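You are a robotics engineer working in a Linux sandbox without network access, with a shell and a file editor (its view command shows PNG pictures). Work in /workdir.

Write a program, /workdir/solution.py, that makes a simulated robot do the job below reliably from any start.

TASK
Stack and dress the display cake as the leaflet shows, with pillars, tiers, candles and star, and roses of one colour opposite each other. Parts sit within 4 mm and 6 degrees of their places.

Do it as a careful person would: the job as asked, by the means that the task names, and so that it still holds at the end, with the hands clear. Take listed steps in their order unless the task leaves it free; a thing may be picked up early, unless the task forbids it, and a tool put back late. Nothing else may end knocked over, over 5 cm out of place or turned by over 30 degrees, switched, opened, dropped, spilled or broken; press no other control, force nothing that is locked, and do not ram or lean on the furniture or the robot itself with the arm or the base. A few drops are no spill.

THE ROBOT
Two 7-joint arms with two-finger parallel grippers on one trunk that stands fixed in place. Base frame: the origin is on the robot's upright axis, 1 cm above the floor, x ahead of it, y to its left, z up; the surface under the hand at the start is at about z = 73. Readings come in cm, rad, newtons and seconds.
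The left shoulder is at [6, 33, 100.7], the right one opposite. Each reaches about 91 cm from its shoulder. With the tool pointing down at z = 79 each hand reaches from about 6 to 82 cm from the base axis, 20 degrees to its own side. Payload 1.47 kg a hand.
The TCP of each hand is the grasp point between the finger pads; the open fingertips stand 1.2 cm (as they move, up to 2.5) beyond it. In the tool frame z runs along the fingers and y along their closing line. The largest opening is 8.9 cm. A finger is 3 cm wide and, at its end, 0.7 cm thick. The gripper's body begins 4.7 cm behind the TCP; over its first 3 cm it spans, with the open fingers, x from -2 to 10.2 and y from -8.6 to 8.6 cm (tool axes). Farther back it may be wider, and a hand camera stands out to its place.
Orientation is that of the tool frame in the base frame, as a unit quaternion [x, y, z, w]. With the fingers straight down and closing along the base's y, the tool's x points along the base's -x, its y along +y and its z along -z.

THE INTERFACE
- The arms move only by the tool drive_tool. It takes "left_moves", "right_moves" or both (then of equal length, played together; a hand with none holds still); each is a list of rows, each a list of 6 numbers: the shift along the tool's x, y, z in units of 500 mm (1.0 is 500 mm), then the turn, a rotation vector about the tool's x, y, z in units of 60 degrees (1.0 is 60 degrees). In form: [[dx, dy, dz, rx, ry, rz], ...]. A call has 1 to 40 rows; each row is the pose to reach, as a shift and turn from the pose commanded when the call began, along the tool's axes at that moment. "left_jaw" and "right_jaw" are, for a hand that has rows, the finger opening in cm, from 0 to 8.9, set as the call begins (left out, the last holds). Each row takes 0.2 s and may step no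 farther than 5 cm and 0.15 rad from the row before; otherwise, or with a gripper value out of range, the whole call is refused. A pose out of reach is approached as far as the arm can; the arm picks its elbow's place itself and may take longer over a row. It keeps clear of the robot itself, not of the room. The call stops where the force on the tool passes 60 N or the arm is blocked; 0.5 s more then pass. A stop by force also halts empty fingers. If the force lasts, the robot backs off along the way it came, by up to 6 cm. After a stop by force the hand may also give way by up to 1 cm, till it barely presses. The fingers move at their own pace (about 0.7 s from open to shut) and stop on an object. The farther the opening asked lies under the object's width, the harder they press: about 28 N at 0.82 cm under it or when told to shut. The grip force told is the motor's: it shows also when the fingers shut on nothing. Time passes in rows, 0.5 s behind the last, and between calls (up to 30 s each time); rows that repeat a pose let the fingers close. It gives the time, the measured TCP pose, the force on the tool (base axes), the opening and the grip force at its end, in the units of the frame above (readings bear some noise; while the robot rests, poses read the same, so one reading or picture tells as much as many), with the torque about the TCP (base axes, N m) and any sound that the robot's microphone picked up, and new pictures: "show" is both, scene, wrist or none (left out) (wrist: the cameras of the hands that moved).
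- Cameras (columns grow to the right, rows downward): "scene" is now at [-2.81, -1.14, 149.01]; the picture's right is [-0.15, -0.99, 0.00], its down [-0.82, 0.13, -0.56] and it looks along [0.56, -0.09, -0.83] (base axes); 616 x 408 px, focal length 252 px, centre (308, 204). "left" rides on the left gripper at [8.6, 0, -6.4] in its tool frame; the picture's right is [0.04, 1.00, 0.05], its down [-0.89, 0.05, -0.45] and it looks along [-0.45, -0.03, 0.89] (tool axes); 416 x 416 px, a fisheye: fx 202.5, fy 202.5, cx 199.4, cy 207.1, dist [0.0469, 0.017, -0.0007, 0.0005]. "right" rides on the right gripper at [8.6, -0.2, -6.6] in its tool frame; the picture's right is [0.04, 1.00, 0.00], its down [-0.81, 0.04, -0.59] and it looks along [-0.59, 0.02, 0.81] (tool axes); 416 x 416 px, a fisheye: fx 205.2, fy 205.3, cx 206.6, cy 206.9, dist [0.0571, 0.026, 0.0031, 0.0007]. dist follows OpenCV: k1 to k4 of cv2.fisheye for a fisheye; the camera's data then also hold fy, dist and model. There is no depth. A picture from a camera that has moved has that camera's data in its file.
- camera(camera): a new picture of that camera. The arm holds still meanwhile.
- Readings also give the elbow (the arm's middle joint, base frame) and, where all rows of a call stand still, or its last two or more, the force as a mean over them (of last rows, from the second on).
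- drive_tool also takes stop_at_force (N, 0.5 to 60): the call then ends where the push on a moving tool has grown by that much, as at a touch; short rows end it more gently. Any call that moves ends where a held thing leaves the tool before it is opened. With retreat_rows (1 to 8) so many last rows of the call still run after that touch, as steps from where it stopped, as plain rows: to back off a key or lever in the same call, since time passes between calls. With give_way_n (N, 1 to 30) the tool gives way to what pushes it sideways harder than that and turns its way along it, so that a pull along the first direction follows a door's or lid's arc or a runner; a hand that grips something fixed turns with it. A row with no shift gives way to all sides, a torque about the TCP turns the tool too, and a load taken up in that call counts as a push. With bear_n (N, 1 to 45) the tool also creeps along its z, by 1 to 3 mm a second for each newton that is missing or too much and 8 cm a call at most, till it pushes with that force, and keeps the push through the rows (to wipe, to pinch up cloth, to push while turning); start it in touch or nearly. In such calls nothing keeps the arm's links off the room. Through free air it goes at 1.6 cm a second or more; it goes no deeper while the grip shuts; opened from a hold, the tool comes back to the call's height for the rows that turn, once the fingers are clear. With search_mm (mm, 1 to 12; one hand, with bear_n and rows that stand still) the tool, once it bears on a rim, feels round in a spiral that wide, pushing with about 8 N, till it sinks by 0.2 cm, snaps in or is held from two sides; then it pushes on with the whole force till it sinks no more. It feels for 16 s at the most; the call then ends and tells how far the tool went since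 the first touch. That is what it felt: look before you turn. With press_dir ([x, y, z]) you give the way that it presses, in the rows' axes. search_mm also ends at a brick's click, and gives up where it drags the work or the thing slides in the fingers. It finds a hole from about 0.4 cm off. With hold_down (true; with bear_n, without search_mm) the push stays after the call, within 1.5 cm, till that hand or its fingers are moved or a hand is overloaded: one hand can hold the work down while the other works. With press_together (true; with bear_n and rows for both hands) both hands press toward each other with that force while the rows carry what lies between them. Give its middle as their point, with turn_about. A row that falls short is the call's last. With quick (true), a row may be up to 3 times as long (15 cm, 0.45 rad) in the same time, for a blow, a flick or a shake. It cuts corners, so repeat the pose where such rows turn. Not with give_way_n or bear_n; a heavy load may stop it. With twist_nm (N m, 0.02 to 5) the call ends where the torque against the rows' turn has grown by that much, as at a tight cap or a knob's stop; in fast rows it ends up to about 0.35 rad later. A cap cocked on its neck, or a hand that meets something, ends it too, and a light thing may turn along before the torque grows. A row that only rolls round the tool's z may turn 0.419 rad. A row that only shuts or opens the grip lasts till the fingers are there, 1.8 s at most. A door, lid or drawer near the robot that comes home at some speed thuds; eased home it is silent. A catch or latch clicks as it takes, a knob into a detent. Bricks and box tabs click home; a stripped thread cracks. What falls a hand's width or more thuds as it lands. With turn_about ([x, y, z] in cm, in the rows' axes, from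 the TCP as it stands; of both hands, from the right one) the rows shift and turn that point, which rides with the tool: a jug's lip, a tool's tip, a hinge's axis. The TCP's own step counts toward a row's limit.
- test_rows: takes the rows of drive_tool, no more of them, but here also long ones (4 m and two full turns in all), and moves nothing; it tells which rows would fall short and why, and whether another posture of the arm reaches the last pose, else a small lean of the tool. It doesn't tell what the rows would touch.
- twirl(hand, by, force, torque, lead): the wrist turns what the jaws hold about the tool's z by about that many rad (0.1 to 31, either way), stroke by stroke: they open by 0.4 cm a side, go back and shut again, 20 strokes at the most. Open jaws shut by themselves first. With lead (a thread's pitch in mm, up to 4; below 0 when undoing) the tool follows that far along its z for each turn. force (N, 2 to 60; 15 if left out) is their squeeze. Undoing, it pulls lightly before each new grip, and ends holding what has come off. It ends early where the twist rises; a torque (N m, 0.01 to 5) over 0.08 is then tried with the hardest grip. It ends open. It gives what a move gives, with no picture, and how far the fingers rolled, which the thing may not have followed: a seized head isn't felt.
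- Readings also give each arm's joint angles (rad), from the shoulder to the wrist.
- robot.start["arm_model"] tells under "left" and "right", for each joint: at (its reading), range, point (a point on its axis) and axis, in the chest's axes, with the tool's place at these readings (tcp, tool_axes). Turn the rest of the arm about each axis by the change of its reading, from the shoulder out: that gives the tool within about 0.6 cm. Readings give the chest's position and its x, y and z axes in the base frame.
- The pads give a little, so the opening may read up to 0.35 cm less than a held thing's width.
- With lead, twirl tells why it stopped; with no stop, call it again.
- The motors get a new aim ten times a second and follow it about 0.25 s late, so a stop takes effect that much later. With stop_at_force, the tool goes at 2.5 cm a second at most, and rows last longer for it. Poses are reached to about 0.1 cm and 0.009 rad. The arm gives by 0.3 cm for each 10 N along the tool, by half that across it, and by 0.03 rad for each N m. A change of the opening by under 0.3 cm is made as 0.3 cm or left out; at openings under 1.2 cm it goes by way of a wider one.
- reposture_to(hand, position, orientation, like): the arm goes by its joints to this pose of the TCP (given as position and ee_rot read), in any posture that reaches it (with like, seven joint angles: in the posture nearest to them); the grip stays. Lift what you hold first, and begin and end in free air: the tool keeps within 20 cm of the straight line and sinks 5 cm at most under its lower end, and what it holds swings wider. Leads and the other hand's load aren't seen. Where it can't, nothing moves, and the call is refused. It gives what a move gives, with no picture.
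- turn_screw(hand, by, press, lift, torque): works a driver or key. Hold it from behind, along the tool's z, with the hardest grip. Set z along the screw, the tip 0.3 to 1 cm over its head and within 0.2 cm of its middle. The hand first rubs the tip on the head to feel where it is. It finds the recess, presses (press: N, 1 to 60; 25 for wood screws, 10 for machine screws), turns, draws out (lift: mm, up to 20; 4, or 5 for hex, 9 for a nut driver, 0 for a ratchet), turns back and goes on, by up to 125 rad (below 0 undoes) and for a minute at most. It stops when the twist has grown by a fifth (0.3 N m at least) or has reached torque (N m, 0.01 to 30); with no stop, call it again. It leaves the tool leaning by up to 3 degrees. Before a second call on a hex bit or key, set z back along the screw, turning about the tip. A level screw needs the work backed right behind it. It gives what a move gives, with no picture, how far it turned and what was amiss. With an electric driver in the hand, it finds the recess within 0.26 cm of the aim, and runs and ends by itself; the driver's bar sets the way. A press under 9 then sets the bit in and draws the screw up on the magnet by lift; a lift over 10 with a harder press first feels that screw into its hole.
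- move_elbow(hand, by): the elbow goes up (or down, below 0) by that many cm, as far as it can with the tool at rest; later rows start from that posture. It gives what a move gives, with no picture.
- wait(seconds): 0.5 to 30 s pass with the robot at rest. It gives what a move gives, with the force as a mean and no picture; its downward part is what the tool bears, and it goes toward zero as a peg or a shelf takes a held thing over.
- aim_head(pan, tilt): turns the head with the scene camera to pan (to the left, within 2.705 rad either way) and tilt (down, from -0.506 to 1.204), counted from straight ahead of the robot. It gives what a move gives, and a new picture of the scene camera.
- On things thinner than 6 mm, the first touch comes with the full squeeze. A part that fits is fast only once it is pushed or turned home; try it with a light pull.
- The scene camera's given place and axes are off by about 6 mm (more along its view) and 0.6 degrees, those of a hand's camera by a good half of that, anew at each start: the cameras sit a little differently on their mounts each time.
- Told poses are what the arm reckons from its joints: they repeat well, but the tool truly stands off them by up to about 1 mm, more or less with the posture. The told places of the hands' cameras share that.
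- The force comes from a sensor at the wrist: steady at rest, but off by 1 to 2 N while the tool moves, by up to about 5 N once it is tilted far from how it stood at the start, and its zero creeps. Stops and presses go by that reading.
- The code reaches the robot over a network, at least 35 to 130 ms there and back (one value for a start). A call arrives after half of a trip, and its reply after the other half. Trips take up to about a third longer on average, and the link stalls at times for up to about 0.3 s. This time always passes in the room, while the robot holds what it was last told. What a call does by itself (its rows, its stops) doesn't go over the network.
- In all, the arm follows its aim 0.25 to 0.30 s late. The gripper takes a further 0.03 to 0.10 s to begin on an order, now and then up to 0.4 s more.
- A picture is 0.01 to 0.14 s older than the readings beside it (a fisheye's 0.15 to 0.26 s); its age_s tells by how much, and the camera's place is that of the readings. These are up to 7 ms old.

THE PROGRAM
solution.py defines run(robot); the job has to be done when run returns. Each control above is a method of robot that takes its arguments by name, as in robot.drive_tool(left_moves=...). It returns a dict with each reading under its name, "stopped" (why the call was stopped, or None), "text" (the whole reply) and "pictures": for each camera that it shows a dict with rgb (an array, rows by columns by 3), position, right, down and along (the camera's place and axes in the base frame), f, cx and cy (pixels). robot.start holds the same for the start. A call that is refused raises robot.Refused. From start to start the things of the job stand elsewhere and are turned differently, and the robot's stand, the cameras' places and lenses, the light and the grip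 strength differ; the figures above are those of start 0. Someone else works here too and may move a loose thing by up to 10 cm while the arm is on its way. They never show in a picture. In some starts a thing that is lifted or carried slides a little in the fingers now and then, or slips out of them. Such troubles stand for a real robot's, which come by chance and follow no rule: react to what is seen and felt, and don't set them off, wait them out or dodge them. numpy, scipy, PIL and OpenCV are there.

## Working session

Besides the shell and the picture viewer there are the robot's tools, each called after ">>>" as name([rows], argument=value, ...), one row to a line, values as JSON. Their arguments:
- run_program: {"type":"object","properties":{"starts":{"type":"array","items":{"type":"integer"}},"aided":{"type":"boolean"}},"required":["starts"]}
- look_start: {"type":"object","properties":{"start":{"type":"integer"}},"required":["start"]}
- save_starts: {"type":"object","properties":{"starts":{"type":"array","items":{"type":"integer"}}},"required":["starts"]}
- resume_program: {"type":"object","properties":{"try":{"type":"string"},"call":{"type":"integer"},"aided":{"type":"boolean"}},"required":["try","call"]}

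Start 0 reads:
clock: 0.0
left_position: [37.71, 10.49, 107.06]
left_ee_rot: [0.0, 1.0, 0.0, 0.0]
left_contact_force: [0.0, 0.0, 0.0]
left_moment: [0.0, 0.0, 0.0]
left_finger_gap: 8.87
left_finger_force: 0.1
left_joint angles: [0.894, -0.314, -0.232, 2.054, -0.073, 1.395, -2.457]
left_elbow: [4.3, 37.01, 130.1]
right_position: [47.4, -24.55, 101.76]
right_ee_rot: [-0.001, 1.0, 0.0, 0.0]
right_contact_force: [0.0, 0.0, 0.0]
right_moment: [0.0, 0.0, 0.0]
right_finger_gap: 8.87
right_finger_force: 0.1
right_joint angles: [1.131, -0.288, -0.831, 2.089, -0.222, 1.257, -2.754]
right_elbow: [7.39, -39.09, 129.79]
chest position: [-0.0, 0.01, 100.7]
chest axes: [[1.0, -0.0001, 0.0], [0.0001, 1.0, 0.0], [0.0, 0.0, 1.0]]
head pan, tilt: [-0.154, 0.97]
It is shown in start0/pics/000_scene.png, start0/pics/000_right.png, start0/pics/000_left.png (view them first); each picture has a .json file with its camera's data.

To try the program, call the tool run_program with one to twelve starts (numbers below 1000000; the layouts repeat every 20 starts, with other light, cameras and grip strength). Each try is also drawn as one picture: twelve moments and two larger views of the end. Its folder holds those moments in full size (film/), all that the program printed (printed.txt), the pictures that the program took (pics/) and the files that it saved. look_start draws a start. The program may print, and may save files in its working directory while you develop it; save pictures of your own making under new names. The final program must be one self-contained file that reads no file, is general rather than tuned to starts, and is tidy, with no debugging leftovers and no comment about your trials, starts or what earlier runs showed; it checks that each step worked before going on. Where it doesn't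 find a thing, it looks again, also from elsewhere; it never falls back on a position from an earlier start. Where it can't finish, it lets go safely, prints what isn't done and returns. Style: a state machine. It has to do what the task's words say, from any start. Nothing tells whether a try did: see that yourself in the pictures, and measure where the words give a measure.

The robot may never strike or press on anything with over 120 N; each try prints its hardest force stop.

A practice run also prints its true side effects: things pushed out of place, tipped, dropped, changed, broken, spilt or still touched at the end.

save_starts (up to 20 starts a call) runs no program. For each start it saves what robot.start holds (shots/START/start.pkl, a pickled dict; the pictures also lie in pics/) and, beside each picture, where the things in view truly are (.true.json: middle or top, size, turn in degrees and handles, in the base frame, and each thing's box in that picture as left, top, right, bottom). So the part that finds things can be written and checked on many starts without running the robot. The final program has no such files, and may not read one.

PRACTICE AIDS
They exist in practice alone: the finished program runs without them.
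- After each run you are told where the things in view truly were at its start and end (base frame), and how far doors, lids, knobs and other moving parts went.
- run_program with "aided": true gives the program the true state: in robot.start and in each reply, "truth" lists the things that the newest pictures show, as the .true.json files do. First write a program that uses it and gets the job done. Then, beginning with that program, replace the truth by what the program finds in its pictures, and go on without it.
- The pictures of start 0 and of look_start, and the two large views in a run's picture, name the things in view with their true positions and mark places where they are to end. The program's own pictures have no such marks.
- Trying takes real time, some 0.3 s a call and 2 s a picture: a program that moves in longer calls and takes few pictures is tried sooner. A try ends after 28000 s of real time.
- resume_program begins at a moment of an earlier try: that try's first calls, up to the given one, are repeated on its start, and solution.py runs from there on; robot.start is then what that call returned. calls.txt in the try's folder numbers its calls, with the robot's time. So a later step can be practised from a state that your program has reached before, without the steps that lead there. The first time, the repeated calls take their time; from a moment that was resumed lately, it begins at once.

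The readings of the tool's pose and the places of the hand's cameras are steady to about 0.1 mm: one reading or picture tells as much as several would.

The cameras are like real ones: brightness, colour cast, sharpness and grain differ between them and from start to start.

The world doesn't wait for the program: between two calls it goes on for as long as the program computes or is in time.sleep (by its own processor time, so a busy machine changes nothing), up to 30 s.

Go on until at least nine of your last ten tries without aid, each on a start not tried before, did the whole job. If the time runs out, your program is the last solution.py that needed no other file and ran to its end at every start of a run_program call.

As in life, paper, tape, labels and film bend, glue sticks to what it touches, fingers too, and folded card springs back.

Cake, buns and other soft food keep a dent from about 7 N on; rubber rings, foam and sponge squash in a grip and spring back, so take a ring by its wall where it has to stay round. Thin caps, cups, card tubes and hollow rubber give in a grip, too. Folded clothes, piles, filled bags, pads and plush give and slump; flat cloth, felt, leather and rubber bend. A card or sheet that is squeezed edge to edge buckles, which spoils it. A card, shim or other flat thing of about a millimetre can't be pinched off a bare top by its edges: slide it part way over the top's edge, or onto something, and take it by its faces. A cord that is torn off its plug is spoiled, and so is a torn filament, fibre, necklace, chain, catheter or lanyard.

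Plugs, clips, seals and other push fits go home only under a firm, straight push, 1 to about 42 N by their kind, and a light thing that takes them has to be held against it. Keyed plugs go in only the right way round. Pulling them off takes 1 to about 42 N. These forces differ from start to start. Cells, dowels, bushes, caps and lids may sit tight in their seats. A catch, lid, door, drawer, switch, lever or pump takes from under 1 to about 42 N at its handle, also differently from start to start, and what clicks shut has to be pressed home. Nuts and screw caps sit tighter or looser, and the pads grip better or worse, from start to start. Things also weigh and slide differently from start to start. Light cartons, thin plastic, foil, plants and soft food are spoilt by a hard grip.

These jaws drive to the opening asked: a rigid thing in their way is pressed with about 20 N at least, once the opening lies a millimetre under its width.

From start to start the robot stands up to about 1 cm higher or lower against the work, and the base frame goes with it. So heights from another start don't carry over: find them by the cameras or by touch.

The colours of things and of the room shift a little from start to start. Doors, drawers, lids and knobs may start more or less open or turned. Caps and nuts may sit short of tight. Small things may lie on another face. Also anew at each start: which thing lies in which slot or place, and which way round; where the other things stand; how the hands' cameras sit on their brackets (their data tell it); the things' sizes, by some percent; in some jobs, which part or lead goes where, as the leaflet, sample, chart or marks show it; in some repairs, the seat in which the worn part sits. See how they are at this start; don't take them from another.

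```bash
cd /workdir; ls -laR . | head -50; cat start0/pics/*.json; nproc; free -g; python3 --version
```

```text
.:
total 16
drwxr-xr-x  4 agent agent 4096 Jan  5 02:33 .
drwxr-xr-x 22 root  root  4096 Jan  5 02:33 ..
drwxr-xr-x  2 agent agent 4096 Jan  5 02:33 pics
drwxr-xr-x  3 agent agent 4096 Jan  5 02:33 start0

./pics:
total 8
drwxr-xr-x 2 agent agent 4096 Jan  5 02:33 .
drwxr-xr-x 4 agent agent 4096 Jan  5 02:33 ..

./start0:
total 12
drwxr-xr-x 3 agent agent 4096 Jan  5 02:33 .
drwxr-xr-x 4 agent agent 4096 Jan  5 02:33 ..
drwxr-xr-x 2 agent agent 4096 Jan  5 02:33 pics

./start0/pics:
total 852
drwxr-xr-x 2 agent agent   4096 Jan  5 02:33 .
drwxr-xr-x 3 agent agent   4096 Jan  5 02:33 ..
-rw-r--r-- 1 agent agent    273 Jan  1  1970 000_left.json
-rw-r--r-- 1 agent agent 245313 Jan  1  1970 000_left.png
-rw-r--r-- 1 agent agent    271 Jan  1  1970 000_right.json
-rw-r--r-- 1 agent agent 253610 Jan  1  1970 000_right.png
-rw-r--r-- 1 agent agent    197 Jan  1  1970 000_scene.json
-rw-r--r-- 1 agent agent 349386 Jan  1  1970 000_scene.png
{"position": [29.03, 10.61, 113.38], "right": [-0.0358, 0.9982, -0.0482], "down": [0.8912, 0.0537, 0.4504], "along": [0.4521, -0.0268, -0.8915], "f": 202.5, "cx": 199.4, "cy": 207.1, "fy": 202.5, "dist": [0.0469, 0.017, -0.0007, 0.0005], "model": "fisheye", "age_s": 0.216}{"position": [38.91, -24.85, 108.33], "right": [-0.0438, 0.9991, -0.0045], "down": [0.8097, 0.0381, 0.5855], "along": [0.5852, 0.022, -0.8107], "f": 205.2, "cx": 206.6, "cy": 206.9, "fy": 205.3, "dist": [0.0571, 0.026, 0.0031, 0.0007], "model": "fisheye", "age_s": 0.242}{"position": [-2.81, -1.14, 149.01], "right": [-0.1528, -0.9883, 0.0], "down": [-0.8155, 0.1261, -0.5648], "along": [0.5582, -0.0863, -0.8252], "f": 251.6, "cx": 308.0, "cy": 204.0, "age_s": 0.022}2
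               total        used        free      shared  buff/cache   available
Mem:               3           0           3           0           0           3
Swap:              0           0           0
Python 3.13.15
```

View /workdir/start0/pics/000_scene.png

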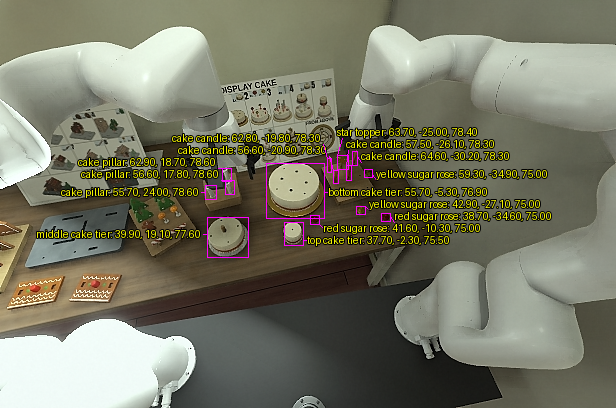

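View /workdir/start0/pics/000_right.png

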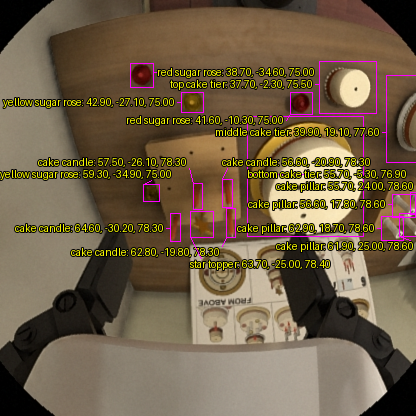

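View /workdir/start0/pics/000_left.png

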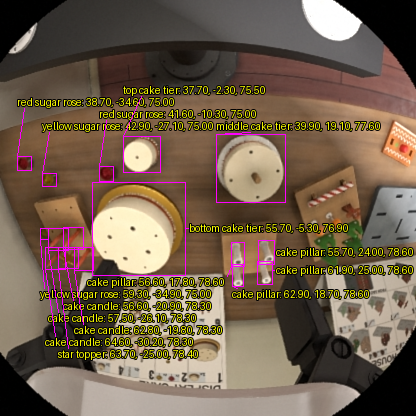

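>>> save_starts(starts=[0,1,2,3,4,5,6,7,8,9,10,11,12,13,14,15,16,17,18,19])

```text
shots/0: start.pkl, pics/000_scene.true.json, pics/000_right.true.json, pics/000_left.true.json
shots/1: start.pkl, pics/000_scene.true.json, pics/000_right.true.json, pics/000_left.true.json
shots/2: start.pkl, pics/000_scene.true.json, pics/000_right.true.json, pics/000_left.true.json
shots/3: start.pkl, pics/000_scene.true.json, pics/000_right.true.json, pics/000_left.true.json
shots/4: start.pkl, pics/000_scene.true.json, pics/000_right.true.json, pics/000_left.true.json
shots/5: start.pkl, pics/000_scene.true.json, pics/000_right.true.json, pics/000_left.true.json
shots/6: start.pkl, pics/000_scene.true.json, pics/000_right.true.json, pics/000_left.true.json
shots/7: start.pkl, pics/000_scene.true.json, pics/000_right.true.json, pics/000_left.true.json
shots/8: start.pkl, pics/000_scene.true.json, pics/000_right.true.json, pics/000_left.true.json
shots/9: start.pkl, pics/000_scene.true.json, pics/000_right.true.json, pics/000_left.true.json
shots/10: start.pkl, pics/000_scene.true.json, pics/000_right.true.json, pics/000_left.true.json
shots/11: start.pkl, pics/000_scene.true.json, pics/000_right.true.json, pics/000_left.true.json
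shots/12: start.pkl, pics/000_scene.true.json, pics/000_right.true.json, pics/000_left.true.json
shots/13: start.pkl, pics/000_scene.true.json, pics/000_right.true.json, pics/000_left.true.json
shots/14: start.pkl, pics/000_scene.true.json, pics/000_right.true.json, pics/000_left.true.json
shots/15: start.pkl, pics/000_scene.true.json, pics/000_right.true.json, pics/000_left.true.json
shots/16: start.pkl, pics/000_scene.true.json, pics/000_right.true.json, pics/000_left.true.json
shots/17: start.pkl, pics/000_scene.true.json, pics/000_right.true.json, pics/000_left.true.json
shots/18: start.pkl, pics/000_scene.true.json, pics/000_right.true.json, pics/000_left.true.json
shots/19: start.pkl, pics/000_scene.true.json, pics/000_right.true.json, pics/000_left.true.json
```

>>> look_start(start=1)

```text
clock: 0.0
left_position: [37.95, 9.56, 108.5]
left_ee_rot: [-0.001, 1.0, 0.001, 0.0]
left_contact_force: [0.0, 0.0, 0.0]
left_moment: [0.0, 0.0, 0.0]
left_finger_gap: 8.87
left_finger_force: 0.0
left_joint angles: [0.902, -0.284, -0.227, 1.988, -0.065, 1.433, -2.449]
left_elbow: [4.88, 36.31, 130.3]
right_position: [42.95, -17.31, 106.07]
right_ee_rot: [0.0, 1.0, 0.0, 0.0]
right_contact_force: [0.0, 0.0, 0.0]
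right_moment: [0.0, 0.0, 0.0]
right_finger_gap: 8.87
right_finger_force: 0.2
right_joint angles: [1.147, -0.34, -0.63, 2.042, -0.201, 1.382, -2.559]
right_elbow: [6.49, -39.49, 129.69]
chest position: [0.02, -0.0, 100.71]
chest axes: [[1.0, 0.0005, 0.0], [-0.0005, 1.0, 0.0], [0.0, 0.0, 1.0]]
head pan, tilt: [0.061, 0.925]
pictures: runs/002_start1/pics/000_scene.png, runs/002_start1/pics/000_right.png, runs/002_start1/pics/000_left.png
```

```bash
cd /workdir; ls -la shots/0 shots/0/pics; cat shots/0/pics/000_scene.true.json; echo; python3 -c "
import pickle
d=pickle.load(open('shots/0/start.pkl','rb'))
for k,v in d.items():
    if k=='pictures':
        for c,p in v.items(): print(c,{a:(b if a!='rgb' else b.shape) for a,b in p.items()})
    else: print(k,':',v)
"; pip list 2>/dev/null
```

```text
shots/0:
total 1768
drwxr-xr-x  3 agent agent    4096 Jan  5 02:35 .
drwxr-xr-x 22 agent agent    4096 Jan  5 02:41 ..
drwxr-xr-x  2 agent agent    4096 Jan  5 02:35 pics
-rw-r--r--  1 agent agent 1797265 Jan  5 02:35 start.pkl

shots/0/pics:
total 832
drwxr-xr-x 2 agent agent   4096 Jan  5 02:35 .
drwxr-xr-x 3 agent agent   4096 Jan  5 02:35 ..
-rw-r--r-- 1 agent agent    273 Jan  1  1970 000_left.json
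-rw-r--r-- 1 agent agent 229845 Jan  1  1970 000_left.png
-rw-r--r-- 1 agent agent   2647 Jan  1  1970 000_left.true.json
-rw-r--r-- 1 agent agent    271 Jan  1  1970 000_right.json
-rw-r--r-- 1 agent agent 239155 Jan  1  1970 000_right.png
-rw-r--r-- 1 agent agent   2659 Jan  1  1970 000_right.true.json
-rw-r--r-- 1 agent agent    197 Jan  1  1970 000_scene.json
-rw-r--r-- 1 agent agent 341415 Jan  1  1970 000_scene.png
-rw-r--r-- 1 agent agent   2636 Jan  1  1970 000_scene.true.json
{"time_s": 0.0, "things": [{"name": "bottom cake tier", "centre": [55.7, -5.3, 76.9], "size": [22.1, 22.1, 7.8], "yaw": -65.0, "tilt": 0, "foot_top_z": [73.0, 80.8], "box": [266, 163, 324, 218]}, {"name": "cake pillar", "centre": [55.7, 24.0, 78.6], "size": [2.0, 2.0, 9.2], "yaw": -153.0, "tilt": 0, "foot_top_z": [74.0, 83.2], "box": [205, 185, 216, 199]}, {"name": "cake pillar", "centre": [61.9, 25.0, 78.6], "size": [2.0, 2.0, 9.2], "yaw": 179.0, "tilt": 0, "foot_top_z": [74.0, 83.2]}, {"name": "cake pillar", "centre": [56.6, 17.8, 78.6], "size": [2.0, 2.0, 9.2], "yaw": -95.0, "tilt": 0, "foot_top_z": [74.0, 83.2], "box": [225, 180, 234, 194]}, {"name": "cake pillar", "centre": [62.9, 18.7, 78.6], "size": [2.0, 2.0, 9.2], "yaw": 89.0, "tilt": 0, "foot_top_z": [74.0, 83.2], "box": [222, 168, 231, 181]}, {"name": "yellow sugar rose", "centre": [42.9, -27.1, 75.0], "size": [2.9, 2.9, 3.9], "yaw": -172.0, "tilt": 0, "foot_top_z": [73.0, 76.9], "box": [356, 206, 365, 214]}, {"name": "red sugar rose", "centre": [41.6, -10.3, 75.0], "size": [2.9, 2.9, 3.9], "yaw": -150.0, "tilt": 0, "foot_top_z": [73.0, 76.9], "box": [310, 215, 319, 224]}, {"name": "yellow sugar rose", "centre": [59.3, -34.9, 75.0], "size": [2.9, 2.9, 3.9], "yaw": -92.0, "tilt": 0, "foot_top_z": [73.0, 76.9], "box": [364, 169, 372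, 177]}, {"name": "red sugar rose", "centre": [38.7, -34.6, 75.0], "size": [2.9, 2.9, 3.9], "yaw": 40.0, "tilt": 0, "foot_top_z": [73.0, 76.9], "box": [381, 213, 390, 221]}, {"name": "middle cake tier", "centre": [39.9, 19.1, 77.6], "size": [13.1, 13.1, 9.1], "yaw": -164.0, "tilt": 0, "foot_top_z": [73.0, 82.1], "box": [207, 217, 248, 257]}, {"name": "top cake tier", "centre": [37.7, -2.3, 75.5], "size": [5.9, 5.9, 4.8], "yaw": 32.0, "tilt": 0, "foot_top_z": [73.0, 77.9], "box": [284, 222, 303, 245]}, {"name": "cake candle", "centre": [56.6, -20.9, 78.3], "size": [1.4, 1.4, 8.8], "yaw": -70.0, "tilt": 0, "foot_top_z": [73.9, 82.7], "box": [333, 170, 338, 183]}, {"name": "cake candle", "centre": [57.5, -26.1, 78.3], "size": [1.4, 1.4, 8.8], "yaw": 109.0, "tilt": 0, "foot_top_z": [73.9, 82.7], "box": [346, 165, 351, 180]}, {"name": "cake candle", "centre": [62.8, -19.8, 78.3], "size": [1.4, 1.4, 8.8], "yaw": -161.0, "tilt": 0, "foot_top_z": [73.9, 82.7], "box": [327, 158, 331, 172]}, {"name": "cake candle", "centre": [64.6, -30.2, 78.3], "size": [1.4, 1.4, 8.8], "yaw": -38.0, "tilt": 0, "foot_top_z": [73.9, 82.7], "box": [352, 151, 357, 165]}, {"name": "star topper", "centre": [63.7, -25.0, 78.4], "size": [4.8, 1.3, 8.3], "yaw": -120.0, "tilt": 0, "foot_top_z": [74.2, 82.5], "box": [337, 155, 348, 169]}]}
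stopped : None
text : clock: 0.0
left_position: [37.71, 10.49, 107.06]
left_ee_rot: [0.0, 1.0, 0.0, 0.0]
left_contact_force: [0.0, 0.0, 0.0]
left_moment: [0.0, 0.0, 0.0]
left_finger_gap: 8.87
left_finger_force: 0.1
left_joint angles: [0.894, -0.314, -0.232, 2.054, -0.073, 1.395, -2.457]
left_elbow: [4.3, 37.01, 130.1]
right_position: [47.4, -24.55, 101.76]
right_ee_rot: [-0.001, 1.0, 0.0, 0.0]
right_contact_force: [0.0, 0.0, 0.0]
right_moment: [0.0, 0.0, 0.0]
right_finger_gap: 8.87
right_finger_force: 0.1
right_joint angles: [1.131, -0.288, -0.831, 2.089, -0.222, 1.257, -2.754]
right_elbow: [7.39, -39.09, 129.79]
chest position: [-0.0, 0.01, 100.7]
chest axes: [[1.0, -0.0001, 0.0], [0.0001, 1.0, 0.0], [0.0, 0.0, 1.0]]
head pan, tilt: [-0.154, 0.97]
clock : 0.0
left_position : [37.71, 10.49, 107.06]
left_ee_rot : [0.0, 1.0, 0.0, 0.0]
left_contact_force : [0.0, 0.0, 0.0]
left_moment : [0.0, 0.0, 0.0]
left_finger_gap : 8.87
left_finger_force : 0.1
left_joint angles : [0.894, -0.314, -0.232, 2.054, -0.073, 1.395, -2.457]
left_elbow : [4.3, 37.01, 130.1]
right_position : [47.4, -24.55, 101.76]
right_ee_rot : [-0.001, 1.0, 0.0, 0.0]
right_contact_force : [0.0, 0.0, 0.0]
right_moment : [0.0, 0.0, 0.0]
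right_finger_gap : 8.87
right_finger_force : 0.1
right_joint angles : [1.131, -0.288, -0.831, 2.089, -0.222, 1.257, -2.754]
right_elbow : [7.39, -39.09, 129.79]
chest position : [-0.0, 0.01, 100.7]
chest axes : [[1.0, -0.0001, 0.0], [0.0001, 1.0, 0.0], [0.0, 0.0, 1.0]]
head pan, tilt : [-0.154, 0.97]
scene {'position': array([ -2.81,  -1.14, 149.01]), 'right': array([-0.1528, -0.9883,  0.    ]), 'down': array([-0.8155,  0.1261, -0.5648]), 'along': array([ 0.5582, -0.0863, -0.8252]), 'f': 251.6, 'cx': 308.0, 'cy': 204.0, 'age_s': 0.022, 'rgb': (408, 616, 3)}
right {'position': array([ 38.91, -24.85, 108.33]), 'right': array([-0.0438,  0.9991, -0.0045]), 'down': array([0.8097, 0.0381, 0.5855]), 'along': array([ 0.5852,  0.022 , -0.8107]), 'f': 205.2, 'cx': 206.6, 'cy': 206.9, 'fy': 205.3, 'dist': array([0.0571, 0.026 , 0.0031, 0.0007]), 'model': 'fisheye', 'age_s': 0.242, 'rgb': (416, 416, 3)}
left {'position': array([ 29.03,  10.61, 113.38]), 'right': array([-0.0358,  0.9982, -0.0482]), 'down': array([0.8912, 0.0537, 0.4504]), 'along': array([ 0.4521, -0.0268, -0.8915]), 'f': 202.5, 'cx': 199.4, 'cy': 207.1, 'fy': 202.5, 'dist': array([ 0.0469,  0.017 , -0.0007,  0.0005]), 'model': 'fisheye', 'age_s': 0.216, 'rgb': (416, 416, 3)}
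arm_model : {'left': {'at': [0.89291, -0.31468, -0.23265, 2.05425, -0.07243, 1.39487, -2.4576], 'range': [[-3.05433, 3.05433], [-2.02458, 2.05949], [-3.05433, 3.05433], [-0.05236, 3.15905], [-3.05433, 3.05433], [-1.65806, 3.10669], [-3.05433, 3.05433]], 'point': [[6.0, 33.0, 0.0], [6.0, 33.0, 0.0], [0.31, 40.06, 27.86], [4.3, 37.04, 29.44], [31.84, 15.31, 31.04], [31.84, 15.31, 31.04], [37.73, 10.51, 21.34]], 'axis': [[0.0, 0.0, -1.0], [0.7789, 0.6271, 0.0], [0.1941, -0.241, -0.9509], [0.6204, 0.781, -0.0714], [-0.763, 0.6221, 0.1755], [0.6319, 0.775, -0.0001], [0.0004, -0.0002, 1.0]], 'slides': [False, False, False, False, False, False, False], 'tcp': [37.72, 10.51, 6.36], 'tool_axes': [[-1.0, 0.0001, 0.0004], [0.0001, 1.0, 0.0002], [-0.0004, 0.0002, -1.0]]}, 'right': {'at': [1.13028, -0.28746, -0.83165, 2.08846, -0.22201, 1.25664, -2.75361], 'range': [[-3.05433, 3.05433], [-2.02458, 2.05949], [-3.05433, 3.05433], [-0.05236, 3.15905], [-3.05433, 3.05433], [-1.65806, 3.10669], [-3.05433, 3.05433]], 'point': [[6.0, -33.0, 0.0], [6.0, -33.0, 0.0], [2.46, -40.51, 28.1], [7.41, -39.1, 29.1], [40.36, -27.43, 25.72], [40.36, -27.43, 25.72], [47.4, -24.55, 16.03]], 'axis': [[0.0, 0.0, 1.0], [-0.9045, 0.4264, 0.0], [-0.1209, -0.2564, 0.959], [-0.3072, 0.9283, 0.2095], [0.8801, 0.3609, -0.3086], [-0.3794, 0.9252, 0.0001], [0.0004, 0.0003, -1.0]], 'slides': [False, False, False, False, False, False, False], 'tcp': [47.4, -24.54, 1.05], 'tool_axes': [[-1.0, -0.0011, -0.0004], [-0.0011, 1.0, 0.0003], [0.0004, 0.0003, -1.0]]}}
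```

View /workdir/runs/002_start1/pics/000_scene.png

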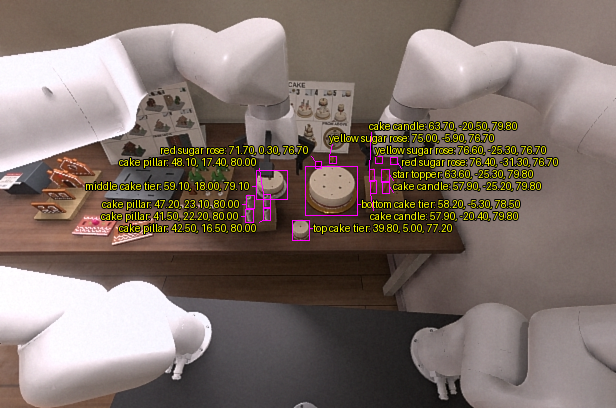

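```bash
cd /workdir; cat > tab.py <<'E'
import json,glob
for s in range(20):
    th={}
    for f in glob.glob(f'shots/{s}/pics/*.true.json'):
        for t in json.load(open(f))['things']:
            th[(t['name'],tuple(t['centre']))]=t
    print('---',s,len(th))
    line={}
    for k,t in sorted(th.items()):
        line.setdefault(t['name'],[]).append(t)
    for n,ts in line.items():
        print(' ',n[:10],ts[0]['size'],ts[0]['foot_top_z'],[(t['centre'][0],t['centre'][1]) for t in ts], ts[0]['yaw'] if len(ts)==1 else '', [t['tilt'] for t in ts if t['tilt']] or '')
E
python3 tab.py; python3 -c "
import cv2,numpy as np
print(cv2.__version__,np.__version__)
ims=[cv2.resize(cv2.imread(f'shots/{s}/pics/000_scene.png')[50:300,120:500],None,fx=1.3,fy=1.3,interpolation=cv2.INTER_CUBIC) for s in range(20)]
cv2.imwrite('pics/all.png',np.vstack([np.hstack(ims[i*4:i*4+4]) for i in range(5)]))
"; python3 -c "import torch" ; python3 -c "import sklearn"; python3 -c "import numba"; python3 -c "import matplotlib"; which gcc g++ cc
```

```text
--- 0 16
  bottom cak [22.1, 22.1, 7.8] [73.0, 80.8] [(55.7, -5.3)] -65.0 
  cake candl [1.4, 1.4, 8.8] [73.9, 82.7] [(56.6, -20.9), (57.5, -26.1), (62.8, -19.8), (64.6, -30.2)]  
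  cake pilla [2.0, 2.0, 9.2] [74.0, 83.2] [(55.7, 24.0), (56.6, 17.8), (61.9, 25.0), (62.9, 18.7)]  
  middle cak [13.1, 13.1, 9.1] [73.0, 82.1] [(39.9, 19.1)] -164.0 
  red sugar  [2.9, 2.9, 3.9] [73.0, 76.9] [(38.7, -34.6), (41.6, -10.3)]  
  star toppe [4.8, 1.3, 8.3] [74.2, 82.5] [(63.7, -25.0)] -120.0 
  top cake t [5.9, 5.9, 4.8] [73.0, 77.9] [(37.7, -2.3)] 32.0 
  yellow sug [2.9, 2.9, 3.9] [73.0, 76.9] [(42.9, -27.1), (59.3, -34.9)]  
--- 1 16
  bottom cak [20.2, 20.2, 7.1] [74.9, 82.1] [(58.2, -5.3)] -91.0 
  cake candl [1.3, 1.3, 8.1] [75.7, 83.8] [(57.9, -25.2), (57.9, -20.4), (63.6, -30.1), (63.7, -20.5)]  
  cake pilla [1.8, 1.8, 8.4] [75.8, 84.2] [(41.5, 22.2), (42.5, 16.5), (47.2, 23.1), (48.1, 17.4)]  
  middle cak [11.9, 11.9, 8.3] [74.9, 83.2] [(59.1, 18.0)] -69.0 
  red sugar  [2.7, 2.7, 3.6] [74.9, 78.5] [(71.7, 0.3), (76.4, -31.3)]  
  star toppe [4.4, 1.2, 7.6] [76.0, 83.6] [(63.6, -25.3)] 31.0 
  top cake t [5.4, 5.4, 4.4] [74.9, 79.4] [(39.8, 5.0)] -47.0 
  yellow sug [2.7, 2.7, 3.6] [74.9, 78.5] [(75.0, -5.9), (76.6, -25.3)]  
--- 2 16
  bottom cak [20.1, 20.1, 7.1] [74.3, 81.4] [(57.2, -2.9)] -95.0 
  cake candl [1.3, 1.3, 8.0] [75.1, 83.1] [(52.5, -19.2), (53.0, -23.9), (58.2, -18.6), (59.2, -28.1)]  
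  cake pilla [1.8, 1.8, 8.3] [75.2, 83.5] [(38.0, 26.9), (38.4, 21.2), (43.7, 27.3), (44.1, 21.6)]  
  middle cak [11.9, 11.9, 8.2] [74.3, 82.6] [(63.6, 19.5)] -80.0 
  red sugar  [2.7, 2.7, 3.5] [74.3, 77.9] [(33.4, -8.9), (59.3, -39.7)]  
  star toppe [4.4, 1.1, 7.6] [75.4, 82.9] [(58.7, -23.4)] 168.0 
  top cake t [5.4, 5.4, 4.4] [74.3, 78.7] [(42.1, 3.2)] 155.0 
  yellow sug [2.7, 2.7, 3.5] [74.3, 77.9] [(37.2, -37.7), (42.5, -9.2)]  
--- 3 16
  bottom cak [20.1, 20.1, 7.1] [73.1, 80.2] [(52.0, -7.2)] -97.0 
  cake candl [1.3, 1.3, 8.1] [73.9, 81.9] [(46.7, -22.7), (47.4, -27.4), (52.4, -21.9), (53.8, -31.4)]  
  cake pilla [1.8, 1.8, 8.3] [74.0, 82.3] [(60.3, 8.5), (60.3, 14.3), (66.1, 8.5), (66.1, 14.3)]  
  middle cak [11.9, 11.9, 8.2] [73.1, 81.3] [(45.8, 19.1)] -78.0 
  red sugar  [2.7, 2.7, 3.5] [73.1, 76.6] [(34.9, -31.1), (41.8, -39.0)]  
  star toppe [4.4, 1.2, 7.6] [74.2, 81.7] [(53.1, -26.6)] -102.0 
  top cake t [5.4, 5.4, 4.4] [73.1, 77.5] [(35.4, -17.2)] 179.0 
  yellow sug [2.7, 2.7, 3.5] [73.1, 76.6] [(29.6, -6.3), (65.5, -21.6)]  
--- 4 16
  bottom cak [20.1, 20.1, 7.1] [73.1, 80.2] [(53.3, -3.4)] 93.0 
  cake candl [1.3, 1.3, 8.0] [73.9, 81.9] [(60.1, -26.2), (60.4, -21.4), (65.4, -31.4), (66.2, -21.9)]  
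  cake pilla [1.8, 1.8, 8.3] [74.0, 82.3] [(60.5, 22.1), (61.2, 16.4), (66.3, 22.7), (66.9, 17.0)]  
  middle cak [11.9, 11.9, 8.2] [73.1, 81.3] [(46.7, 16.4)] -94.0 
  red sugar  [2.7, 2.7, 3.5] [73.1, 76.6] [(60.0, -41.0), (62.1, -14.8)]  
  star toppe [4.4, 1.1, 7.6] [74.2, 81.7] [(65.8, -26.6)] -102.0 
  top cake t [5.4, 5.4, 4.4] [73.1, 77.5] [(40.8, -29.9)] 97.0 
  yellow sug [2.7, 2.7, 3.5] [73.1, 76.6] [(36.2, -1.2), (42.9, -21.3)]  
--- 5 16
  bottom cak [20.2, 20.2, 7.1] [74.4, 81.5] [(61.1, -4.8)] -75.0 
  cake candl [1.3, 1.3, 8.1] [75.2, 83.2] [(56.9, -22.7), (58.1, -27.4), (62.5, -21.3), (64.9, -30.6)]  
  cake pilla [1.8, 1.8, 8.4] [75.3, 83.6] [(59.9, 11.2), (60.2, 17.0), (65.7, 10.9), (66.0, 16.7)]  
  middle cak [11.9, 11.9, 8.3] [74.4, 82.7] [(45.0, 17.8)] -66.0 
  red sugar  [2.7, 2.7, 3.6] [74.4, 78.0] [(40.3, -8.9), (55.2, -17.1)]  
  star toppe [4.4, 1.2, 7.6] [75.5, 83.0] [(63.7, -25.9)] 56.0 
  top cake t [5.4, 5.4, 4.4] [74.4, 78.8] [(42.6, -19.4)] -110.0 
  yellow sug [2.7, 2.7, 3.6] [74.4, 78.0] [(45.4, 0.8), (83.9, -34.1)]  
--- 6 16
  bottom cak [20.1, 20.1, 7.1] [74.7, 81.8] [(57.2, -8.9)] -87.0 
  cake candl [1.3, 1.3, 8.1] [75.5, 83.6] [(65.8, 9.0), (67.0, 1.6), (69.0, 12.7), (73.3, 8.9)]  
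  cake pilla [1.8, 1.8, 8.3] [75.6, 83.9] [(55.1, -30.9), (57.6, -25.8), (60.3, -33.5), (62.8, -28.3)]  
  middle cak [11.9, 11.9, 8.2] [74.7, 83.0] [(48.2, 15.6)] -48.0 
  red sugar  [2.7, 2.7, 3.5] [74.7, 78.3] [(44.4, -25.9), (71.0, -8.3)]  
  star toppe [4.4, 1.2, 7.6] [75.8, 83.4] [(70.2, 5.3)] -37.0 
  top cake t [5.4, 5.4, 4.4] [74.7, 79.2] [(37.9, -40.0)] -137.0 
  yellow sug [2.7, 2.7, 3.5] [74.7, 78.3] [(39.3, -3.6), (53.3, -45.1)]  
--- 7 16
  bottom cak [22.2, 22.2, 7.8] [73.9, 81.7] [(50.4, -1.1)] -105.0 
  cake candl [1.4, 1.4, 8.9] [74.8, 83.6] [(48.9, -23.3), (49.1, -18.0), (55.1, -28.8), (55.4, -18.2)]  
  cake pilla [2.0, 2.0, 9.2] [74.9, 84.1] [(45.9, 20.8), (48.2, 26.6), (51.8, 18.4), (54.1, 24.3)]  
  middle cak [13.1, 13.1, 9.1] [73.9, 83.0] [(33.3, 20.3)] 92.0 
  red sugar  [3.0, 3.0, 3.9] [73.9, 77.8] [(32.4, -14.2), (40.2, -40.5)]  
  star toppe [4.8, 1.3, 8.4] [75.1, 83.4] [(55.3, -23.5)] -107.0 
  top cake t [5.9, 5.9, 4.9] [73.9, 78.8] [(32.2, -24.3)] 6.0 
  yellow sug [3.0, 3.0, 3.9] [73.9, 77.8] [(25.3, -15.9), (53.0, -40.5)]  
--- 8 16
  bottom cak [22.4, 22.4, 7.9] [74.1, 82.0] [(57.2, -8.9)] -100.0 
  cake candl [1.4, 1.4, 8.9] [74.9, 83.9] [(53.0, -29.7), (53.0, -24.4), (59.3, -24.3), (59.5, -35.0)]  
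  cake pilla [2.0, 2.0, 9.3] [75.0, 84.3] [(59.5, 17.9), (62.4, 12.2), (65.2, 20.8), (68.1, 15.1)]  
  middle cak [13.2, 13.2, 9.2] [74.1, 83.2] [(45.5, 19.7)] -73.0 
  red sugar  [3.0, 3.0, 3.9] [74.1, 78.0] [(47.5, -41.6), (67.9, -24.1)]  
  star toppe [4.9, 1.3, 8.4] [75.2, 83.7] [(59.4, -29.6)] -14.0 
  top cake t [6.0, 6.0, 4.9] [74.1, 79.0] [(38.4, -23.3)] -162.0 
  yellow sug [3.0, 3.0, 3.9] [74.1, 78.0] [(42.9, 5.5), (43.1, -13.0)]  
--- 9 16
  bottom cak [20.4, 20.4, 7.2] [74.1, 81.4] [(53.0, -2.7)] -75.0 
  cake candl [1.3, 1.3, 8.2] [74.9, 83.1] [(59.6, -21.1), (61.9, -25.4), (64.8, -18.4), (69.3, -27.0)]  
  cake pilla [1.8, 1.8, 8.5] [75.0, 83.5] [(56.7, 25.0), (57.4, 19.2), (62.5, 25.7), (63.2, 19.9)]  
  middle cak [12.1, 12.1, 8.4] [74.1, 82.5] [(46.4, 19.0)] 107.0 
  red sugar  [2.7, 2.7, 3.6] [74.1, 77.8] [(44.9, -29.1), (70.0, 12.8)]  
  star toppe [4.4, 1.2, 7.7] [75.2, 82.9] [(67.1, -22.7)] 16.0 
  top cake t [5.5, 5.5, 4.5] [74.1, 78.6] [(44.1, -17.1)] 12.0 
  yellow sug [2.7, 2.7, 3.6] [74.1, 77.8] [(39.0, -8.0), (39.6, -34.9)]  
--- 10 16
  bottom cak [20.4, 20.4, 7.2] [74.4, 81.6] [(65.3, -3.4)] -73.0 
  cake candl [1.3, 1.3, 8.2] [75.1, 83.3] [(65.9, 17.9), (72.6, 21.5), (74.9, 14.3), (77.1, 19.7)]  
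  cake pilla [1.8, 1.8, 8.4] [75.2, 83.7] [(57.3, -28.2), (59.6, -22.9), (62.6, -30.5), (65.0, -25.2)]  
  middle cak [12.0, 12.0, 8.4] [74.4, 82.7] [(52.0, 19.4)] -91.0 
  red sugar  [2.7, 2.7, 3.6] [74.4, 78.0] [(50.5, -16.9), (69.8, -36.5)]  
  star toppe [4.4, 1.2, 7.7] [75.4, 83.1] [(70.4, 16.1)] -22.0 
  top cake t [5.4, 5.4, 4.5] [74.4, 78.8] [(50.6, 5.8)] -79.0 
  yellow sug [2.7, 2.7, 3.6] [74.4, 78.0] [(50.4, -7.4), (54.8, -36.3)]  
--- 11 16
  bottom cak [22.7, 22.7, 8.0] [73.6, 81.6] [(49.8, -4.0)] -91.0 
  cake candl [1.5, 1.5, 9.1] [74.5, 83.6] [(52.7, 23.9), (53.1, 18.5), (59.2, 24.3), (60.0, 13.5)]  
  cake pilla [2.1, 2.1, 9.4] [74.6, 84.0] [(41.8, -27.4), (43.6, -33.6), (48.0, -25.6), (49.8, -31.8)]  
  middle cak [13.4, 13.4, 9.3] [73.6, 82.9] [(35.4, 22.3)] -71.0 
  red sugar  [3.0, 3.0, 4.0] [73.6, 77.6] [(30.5, -14.8), (62.5, -19.0)]  
  star toppe [4.9, 1.3, 8.5] [74.8, 83.4] [(59.6, 18.9)] 93.0 
  top cake t [6.0, 6.0, 5.0] [73.6, 78.6] [(31.1, -24.4)] 167.0 
  yellow sug [3.0, 3.0, 4.0] [73.6, 77.6] [(27.2, -5.5), (62.3, -25.1)]  
--- 12 16
  bottom cak [22.7, 22.7, 8.0] [74.8, 82.8] [(64.2, 1.7)] -83.0 
  cake candl [1.5, 1.5, 9.1] [75.7, 84.7] [(63.3, -17.3), (64.4, -22.6), (69.6, -16.0), (71.8, -26.6)]  
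  cake pilla [2.1, 2.1, 9.4] [75.8, 85.2] [(67.5, 22.0), (69.3, 28.2), (73.7, 20.2), (75.5, 26.4)]  
  middle cak [13.4, 13.4, 9.3] [74.8, 84.1] [(52.9, 25.2)] -62.0 
  red sugar  [3.0, 3.0, 4.0] [74.8, 78.8] [(62.7, -38.9), (68.1, -36.7)]  
  star toppe [4.9, 1.3, 8.5] [76.0, 84.5] [(70.7, -21.3)] -91.0 
  top cake t [6.1, 6.1, 5.0] [74.8, 79.8] [(45.9, -13.6)] 72.0 
  yellow sug [3.0, 3.0, 4.0] [74.8, 78.8] [(54.4, -31.9), (55.1, -40.8)]  
--- 13 16
  bottom cak [20.7, 20.7, 7.3] [74.7, 82.0] [(54.3, -0.6)] -89.0 
  cake candl [1.3, 1.3, 8.3] [75.5, 83.7] [(57.1, -17.6), (58.3, -22.4), (62.8, -16.1), (65.3, -25.7)]  
  cake pilla [1.9, 1.9, 8.6] [75.6, 84.1] [(37.6, 19.1), (37.9, 25.0), (43.5, 18.8), (43.8, 24.7)]  
  middle cak [12.2, 12.2, 8.5] [74.7, 83.1] [(59.6, 21.9)] -61.0 
  red sugar  [2.8, 2.8, 3.6] [74.7, 78.3] [(68.4, -37.5), (71.0, -17.6)]  
  star toppe [4.5, 1.2, 7.8] [75.8, 83.5] [(64.0, -20.9)] 71.0 
  top cake t [5.5, 5.5, 4.5] [74.7, 79.2] [(36.5, -4.7)] 174.0 
  yellow sug [2.8, 2.8, 3.6] [74.7, 78.3] [(46.5, -35.2), (53.3, -38.7)]  
--- 14 16
  bottom cak [21.2, 21.2, 7.5] [73.2, 80.7] [(48.9, -3.9)] -110.0 
  cake candl [1.4, 1.4, 8.5] [74.1, 82.5] [(40.8, 15.5), (47.7, 19.3), (50.2, 11.9), (52.4, 17.5)]  
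  cake pilla [1.9, 1.9, 8.8] [74.2, 82.9] [(25.6, 26.8), (27.6, 21.1), (31.3, 28.8), (33.3, 23.1)]  
  middle cak [12.5, 12.5, 8.7] [73.2, 81.9] [(43.1, -24.5)] -63.0 
  red sugar  [2.8, 2.8, 3.7] [73.2, 77.0] [(50.4, -36.6), (60.7, -32.3)]  
  star toppe [4.6, 1.2, 8.0] [74.4, 82.3] [(45.5, 13.7)] -144.0 
  top cake t [5.7, 5.7, 4.6] [73.2, 77.9] [(29.7, -13.7)] 88.0 
  yellow sug [2.8, 2.8, 3.7] [73.2, 77.0] [(29.7, -31.0), (61.5, -17.9)]  
--- 15 16
  bottom cak [20.2, 20.2, 7.1] [74.8, 81.9] [(41.4, -11.7)] -83.0 
  cake candl [1.3, 1.3, 8.1] [75.6, 83.7] [(44.3, -33.5), (44.5, -28.7), (49.9, -38.5), (50.3, -28.9)]  
  cake pilla [1.8, 1.8, 8.4] [75.7, 84.0] [(44.6, 7.9), (47.9, 12.7), (49.4, 4.6), (52.6, 9.4)]  
  middle cak [11.9, 11.9, 8.3] [74.8, 83.1] [(32.2, 12.3)] -89.0 
  red sugar  [2.7, 2.7, 3.6] [74.8, 78.4] [(23.9, -26.2), (62.7, -29.8)]  
  star toppe [4.4, 1.2, 7.6] [75.8, 83.5] [(50.1, -33.7)] -20.0 
  top cake t [5.4, 5.4, 4.4] [74.8, 79.2] [(25.8, -15.1)] 76.0 
  yellow sug [2.7, 2.7, 3.6] [74.8, 78.4] [(43.0, -45.9), (57.3, -30.4)]  
--- 16 16
  bottom cak [20.6, 20.6, 7.3] [74.5, 81.8] [(49.3, -3.6)] -106.0 
  cake candl [1.3, 1.3, 8.2] [75.3, 83.6] [(53.6, 11.9), (57.7, 18.3), (62.6, 18.9), (63.3, 13.0)]  
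  cake pilla [1.9, 1.9, 8.5] [75.4, 84.0] [(41.5, -24.6), (43.4, -30.2), (47.0, -22.7), (48.9, -28.3)]  
  middle cak [12.2, 12.2, 8.4] [74.5, 83.0] [(38.7, 25.0)] -49.0 
  red sugar  [2.7, 2.7, 3.6] [74.5, 78.2] [(29.2, -34.5), (32.4, 4.0)]  
  star toppe [4.5, 1.2, 7.7] [75.6, 83.4] [(58.4, 12.4)] 48.0 
  top cake t [5.5, 5.5, 4.5] [74.5, 79.1] [(26.2, -16.7)] 142.0 
  yellow sug [2.7, 2.7, 3.6] [74.5, 78.2] [(33.8, -10.4), (61.8, -30.6)]  
--- 17 16
  bottom cak [22.5, 22.5, 7.9] [73.1, 81.0] [(66.2, -12.6)] 72.0 
  cake candl [1.5, 1.5, 9.0] [73.9, 83.0] [(61.5, -32.5), (62.8, -27.3), (66.4, -39.3), (69.0, -28.9)]  
  cake pilla [2.0, 2.0, 9.3] [74.1, 83.4] [(69.9, 8.1), (72.6, 14.0), (75.7, 5.4), (78.4, 11.2)]  
  middle cak [13.3, 13.3, 9.2] [73.1, 82.3] [(54.0, 10.1)] -122.0 
  red sugar  [3.0, 3.0, 4.0] [73.1, 77.1] [(50.8, -15.7), (74.3, -38.8)]  
  star toppe [4.9, 1.3, 8.5] [74.3, 82.7] [(67.7, -34.1)] 173.0 
  top cake t [6.0, 6.0, 4.9] [73.1, 78.0] [(47.8, -3.0)] -101.0 
  yellow sug [3.0, 3.0, 4.0] [73.1, 77.1] [(46.1, -41.9), (60.8, -43.4)]  
--- 18 16
  bottom cak [19.6, 19.6, 6.9] [73.4, 80.3] [(67.9, -6.7)] 7.0 
  cake candl [1.3, 1.3, 7.8] [74.2, 82.0] [(66.9, -26.3), (68.0, -21.7), (71.2, -32.1), (73.5, -23.1)]  
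  cake pilla [1.8, 1.8, 8.1] [74.3, 82.4] [(69.0, 16.7), (71.2, 11.5), (74.2, 18.9), (76.3, 13.7)]  
  middle cak [11.6, 11.6, 8.0] [73.5, 81.5] [(49.4, -22.6)] 88.0 
  red sugar  [2.6, 2.6, 3.4] [73.4, 76.9] [(41.2, -37.9), (50.4, -37.5)]  
  star toppe [4.3, 1.1, 7.4] [74.5, 81.8] [(72.3, -27.6)] -141.0 
  top cake t [5.2, 5.2, 4.3] [73.4, 77.7] [(47.9, -2.4)] -44.0 
  yellow sug [2.6, 2.6, 3.4] [73.4, 76.9] [(62.6, -48.2), (69.2, -44.2)]  
--- 19 16
  bottom cak [20.6, 20.6, 7.3] [73.6, 80.8] [(51.1, -13.1)] -113.0 
  cake candl [1.3, 1.3, 8.2] [74.3, 82.6] [(60.3, 13.8), (62.1, 18.4), (64.0, 7.1), (67.5, 16.3)]  
  cake pilla [1.9, 1.9, 8.5] [74.4, 83.0] [(39.8, -33.6), (41.9, -28.1), (45.2, -35.7), (47.4, -30.2)]  
  middle cak [12.2, 12.2, 8.4] [73.6, 82.0] [(43.4, 16.3)] -79.0 
  red sugar  [2.7, 2.7, 3.6] [73.6, 77.2] [(34.8, -15.4), (47.6, -47.8)]  
  star toppe [4.5, 1.2, 7.7] [74.6, 82.4] [(65.8, 11.7)] -177.0 
  top cake t [5.5, 5.5, 4.5] [73.6, 78.1] [(35.7, -5.4)] 11.0 
  yellow sug [2.7, 2.7, 3.6] [73.6, 77.2] [(59.3, -31.6), (67.4, -19.5)]  
4.12.0 2.3.5Traceback (most recent call last):
  File "<string>", line 1, in <module>
    import torch
ModuleNotFoundError: No module named 'torch'
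Traceback (most recent call last):
  File "<string>", line 1, in <module>
    import sklearn
ModuleNotFoundError: No module named 'sklearn'
Traceback (most recent call last):
  File "<string>", line 1, in <module>
    import numba
ModuleNotFoundError: No module named 'numba'
Traceback (most recent call last):
  File "<string>", line 1, in <module>
    import matplotlib
ModuleNotFoundError: No module named 'matplotlib'
which: no gcc in (/usr/local/sbin:/usr/local/bin:/usr/sbin:/usr/bin:/sbin:/bin)
which: no g++ in (/usr/local/sbin:/usr/local/bin:/usr/sbin:/usr/bin:/sbin:/bin)
which: no cc in (/usr/local/sbin:/usr/local/bin:/usr/sbin:/usr/bin:/sbin:/bin)
```

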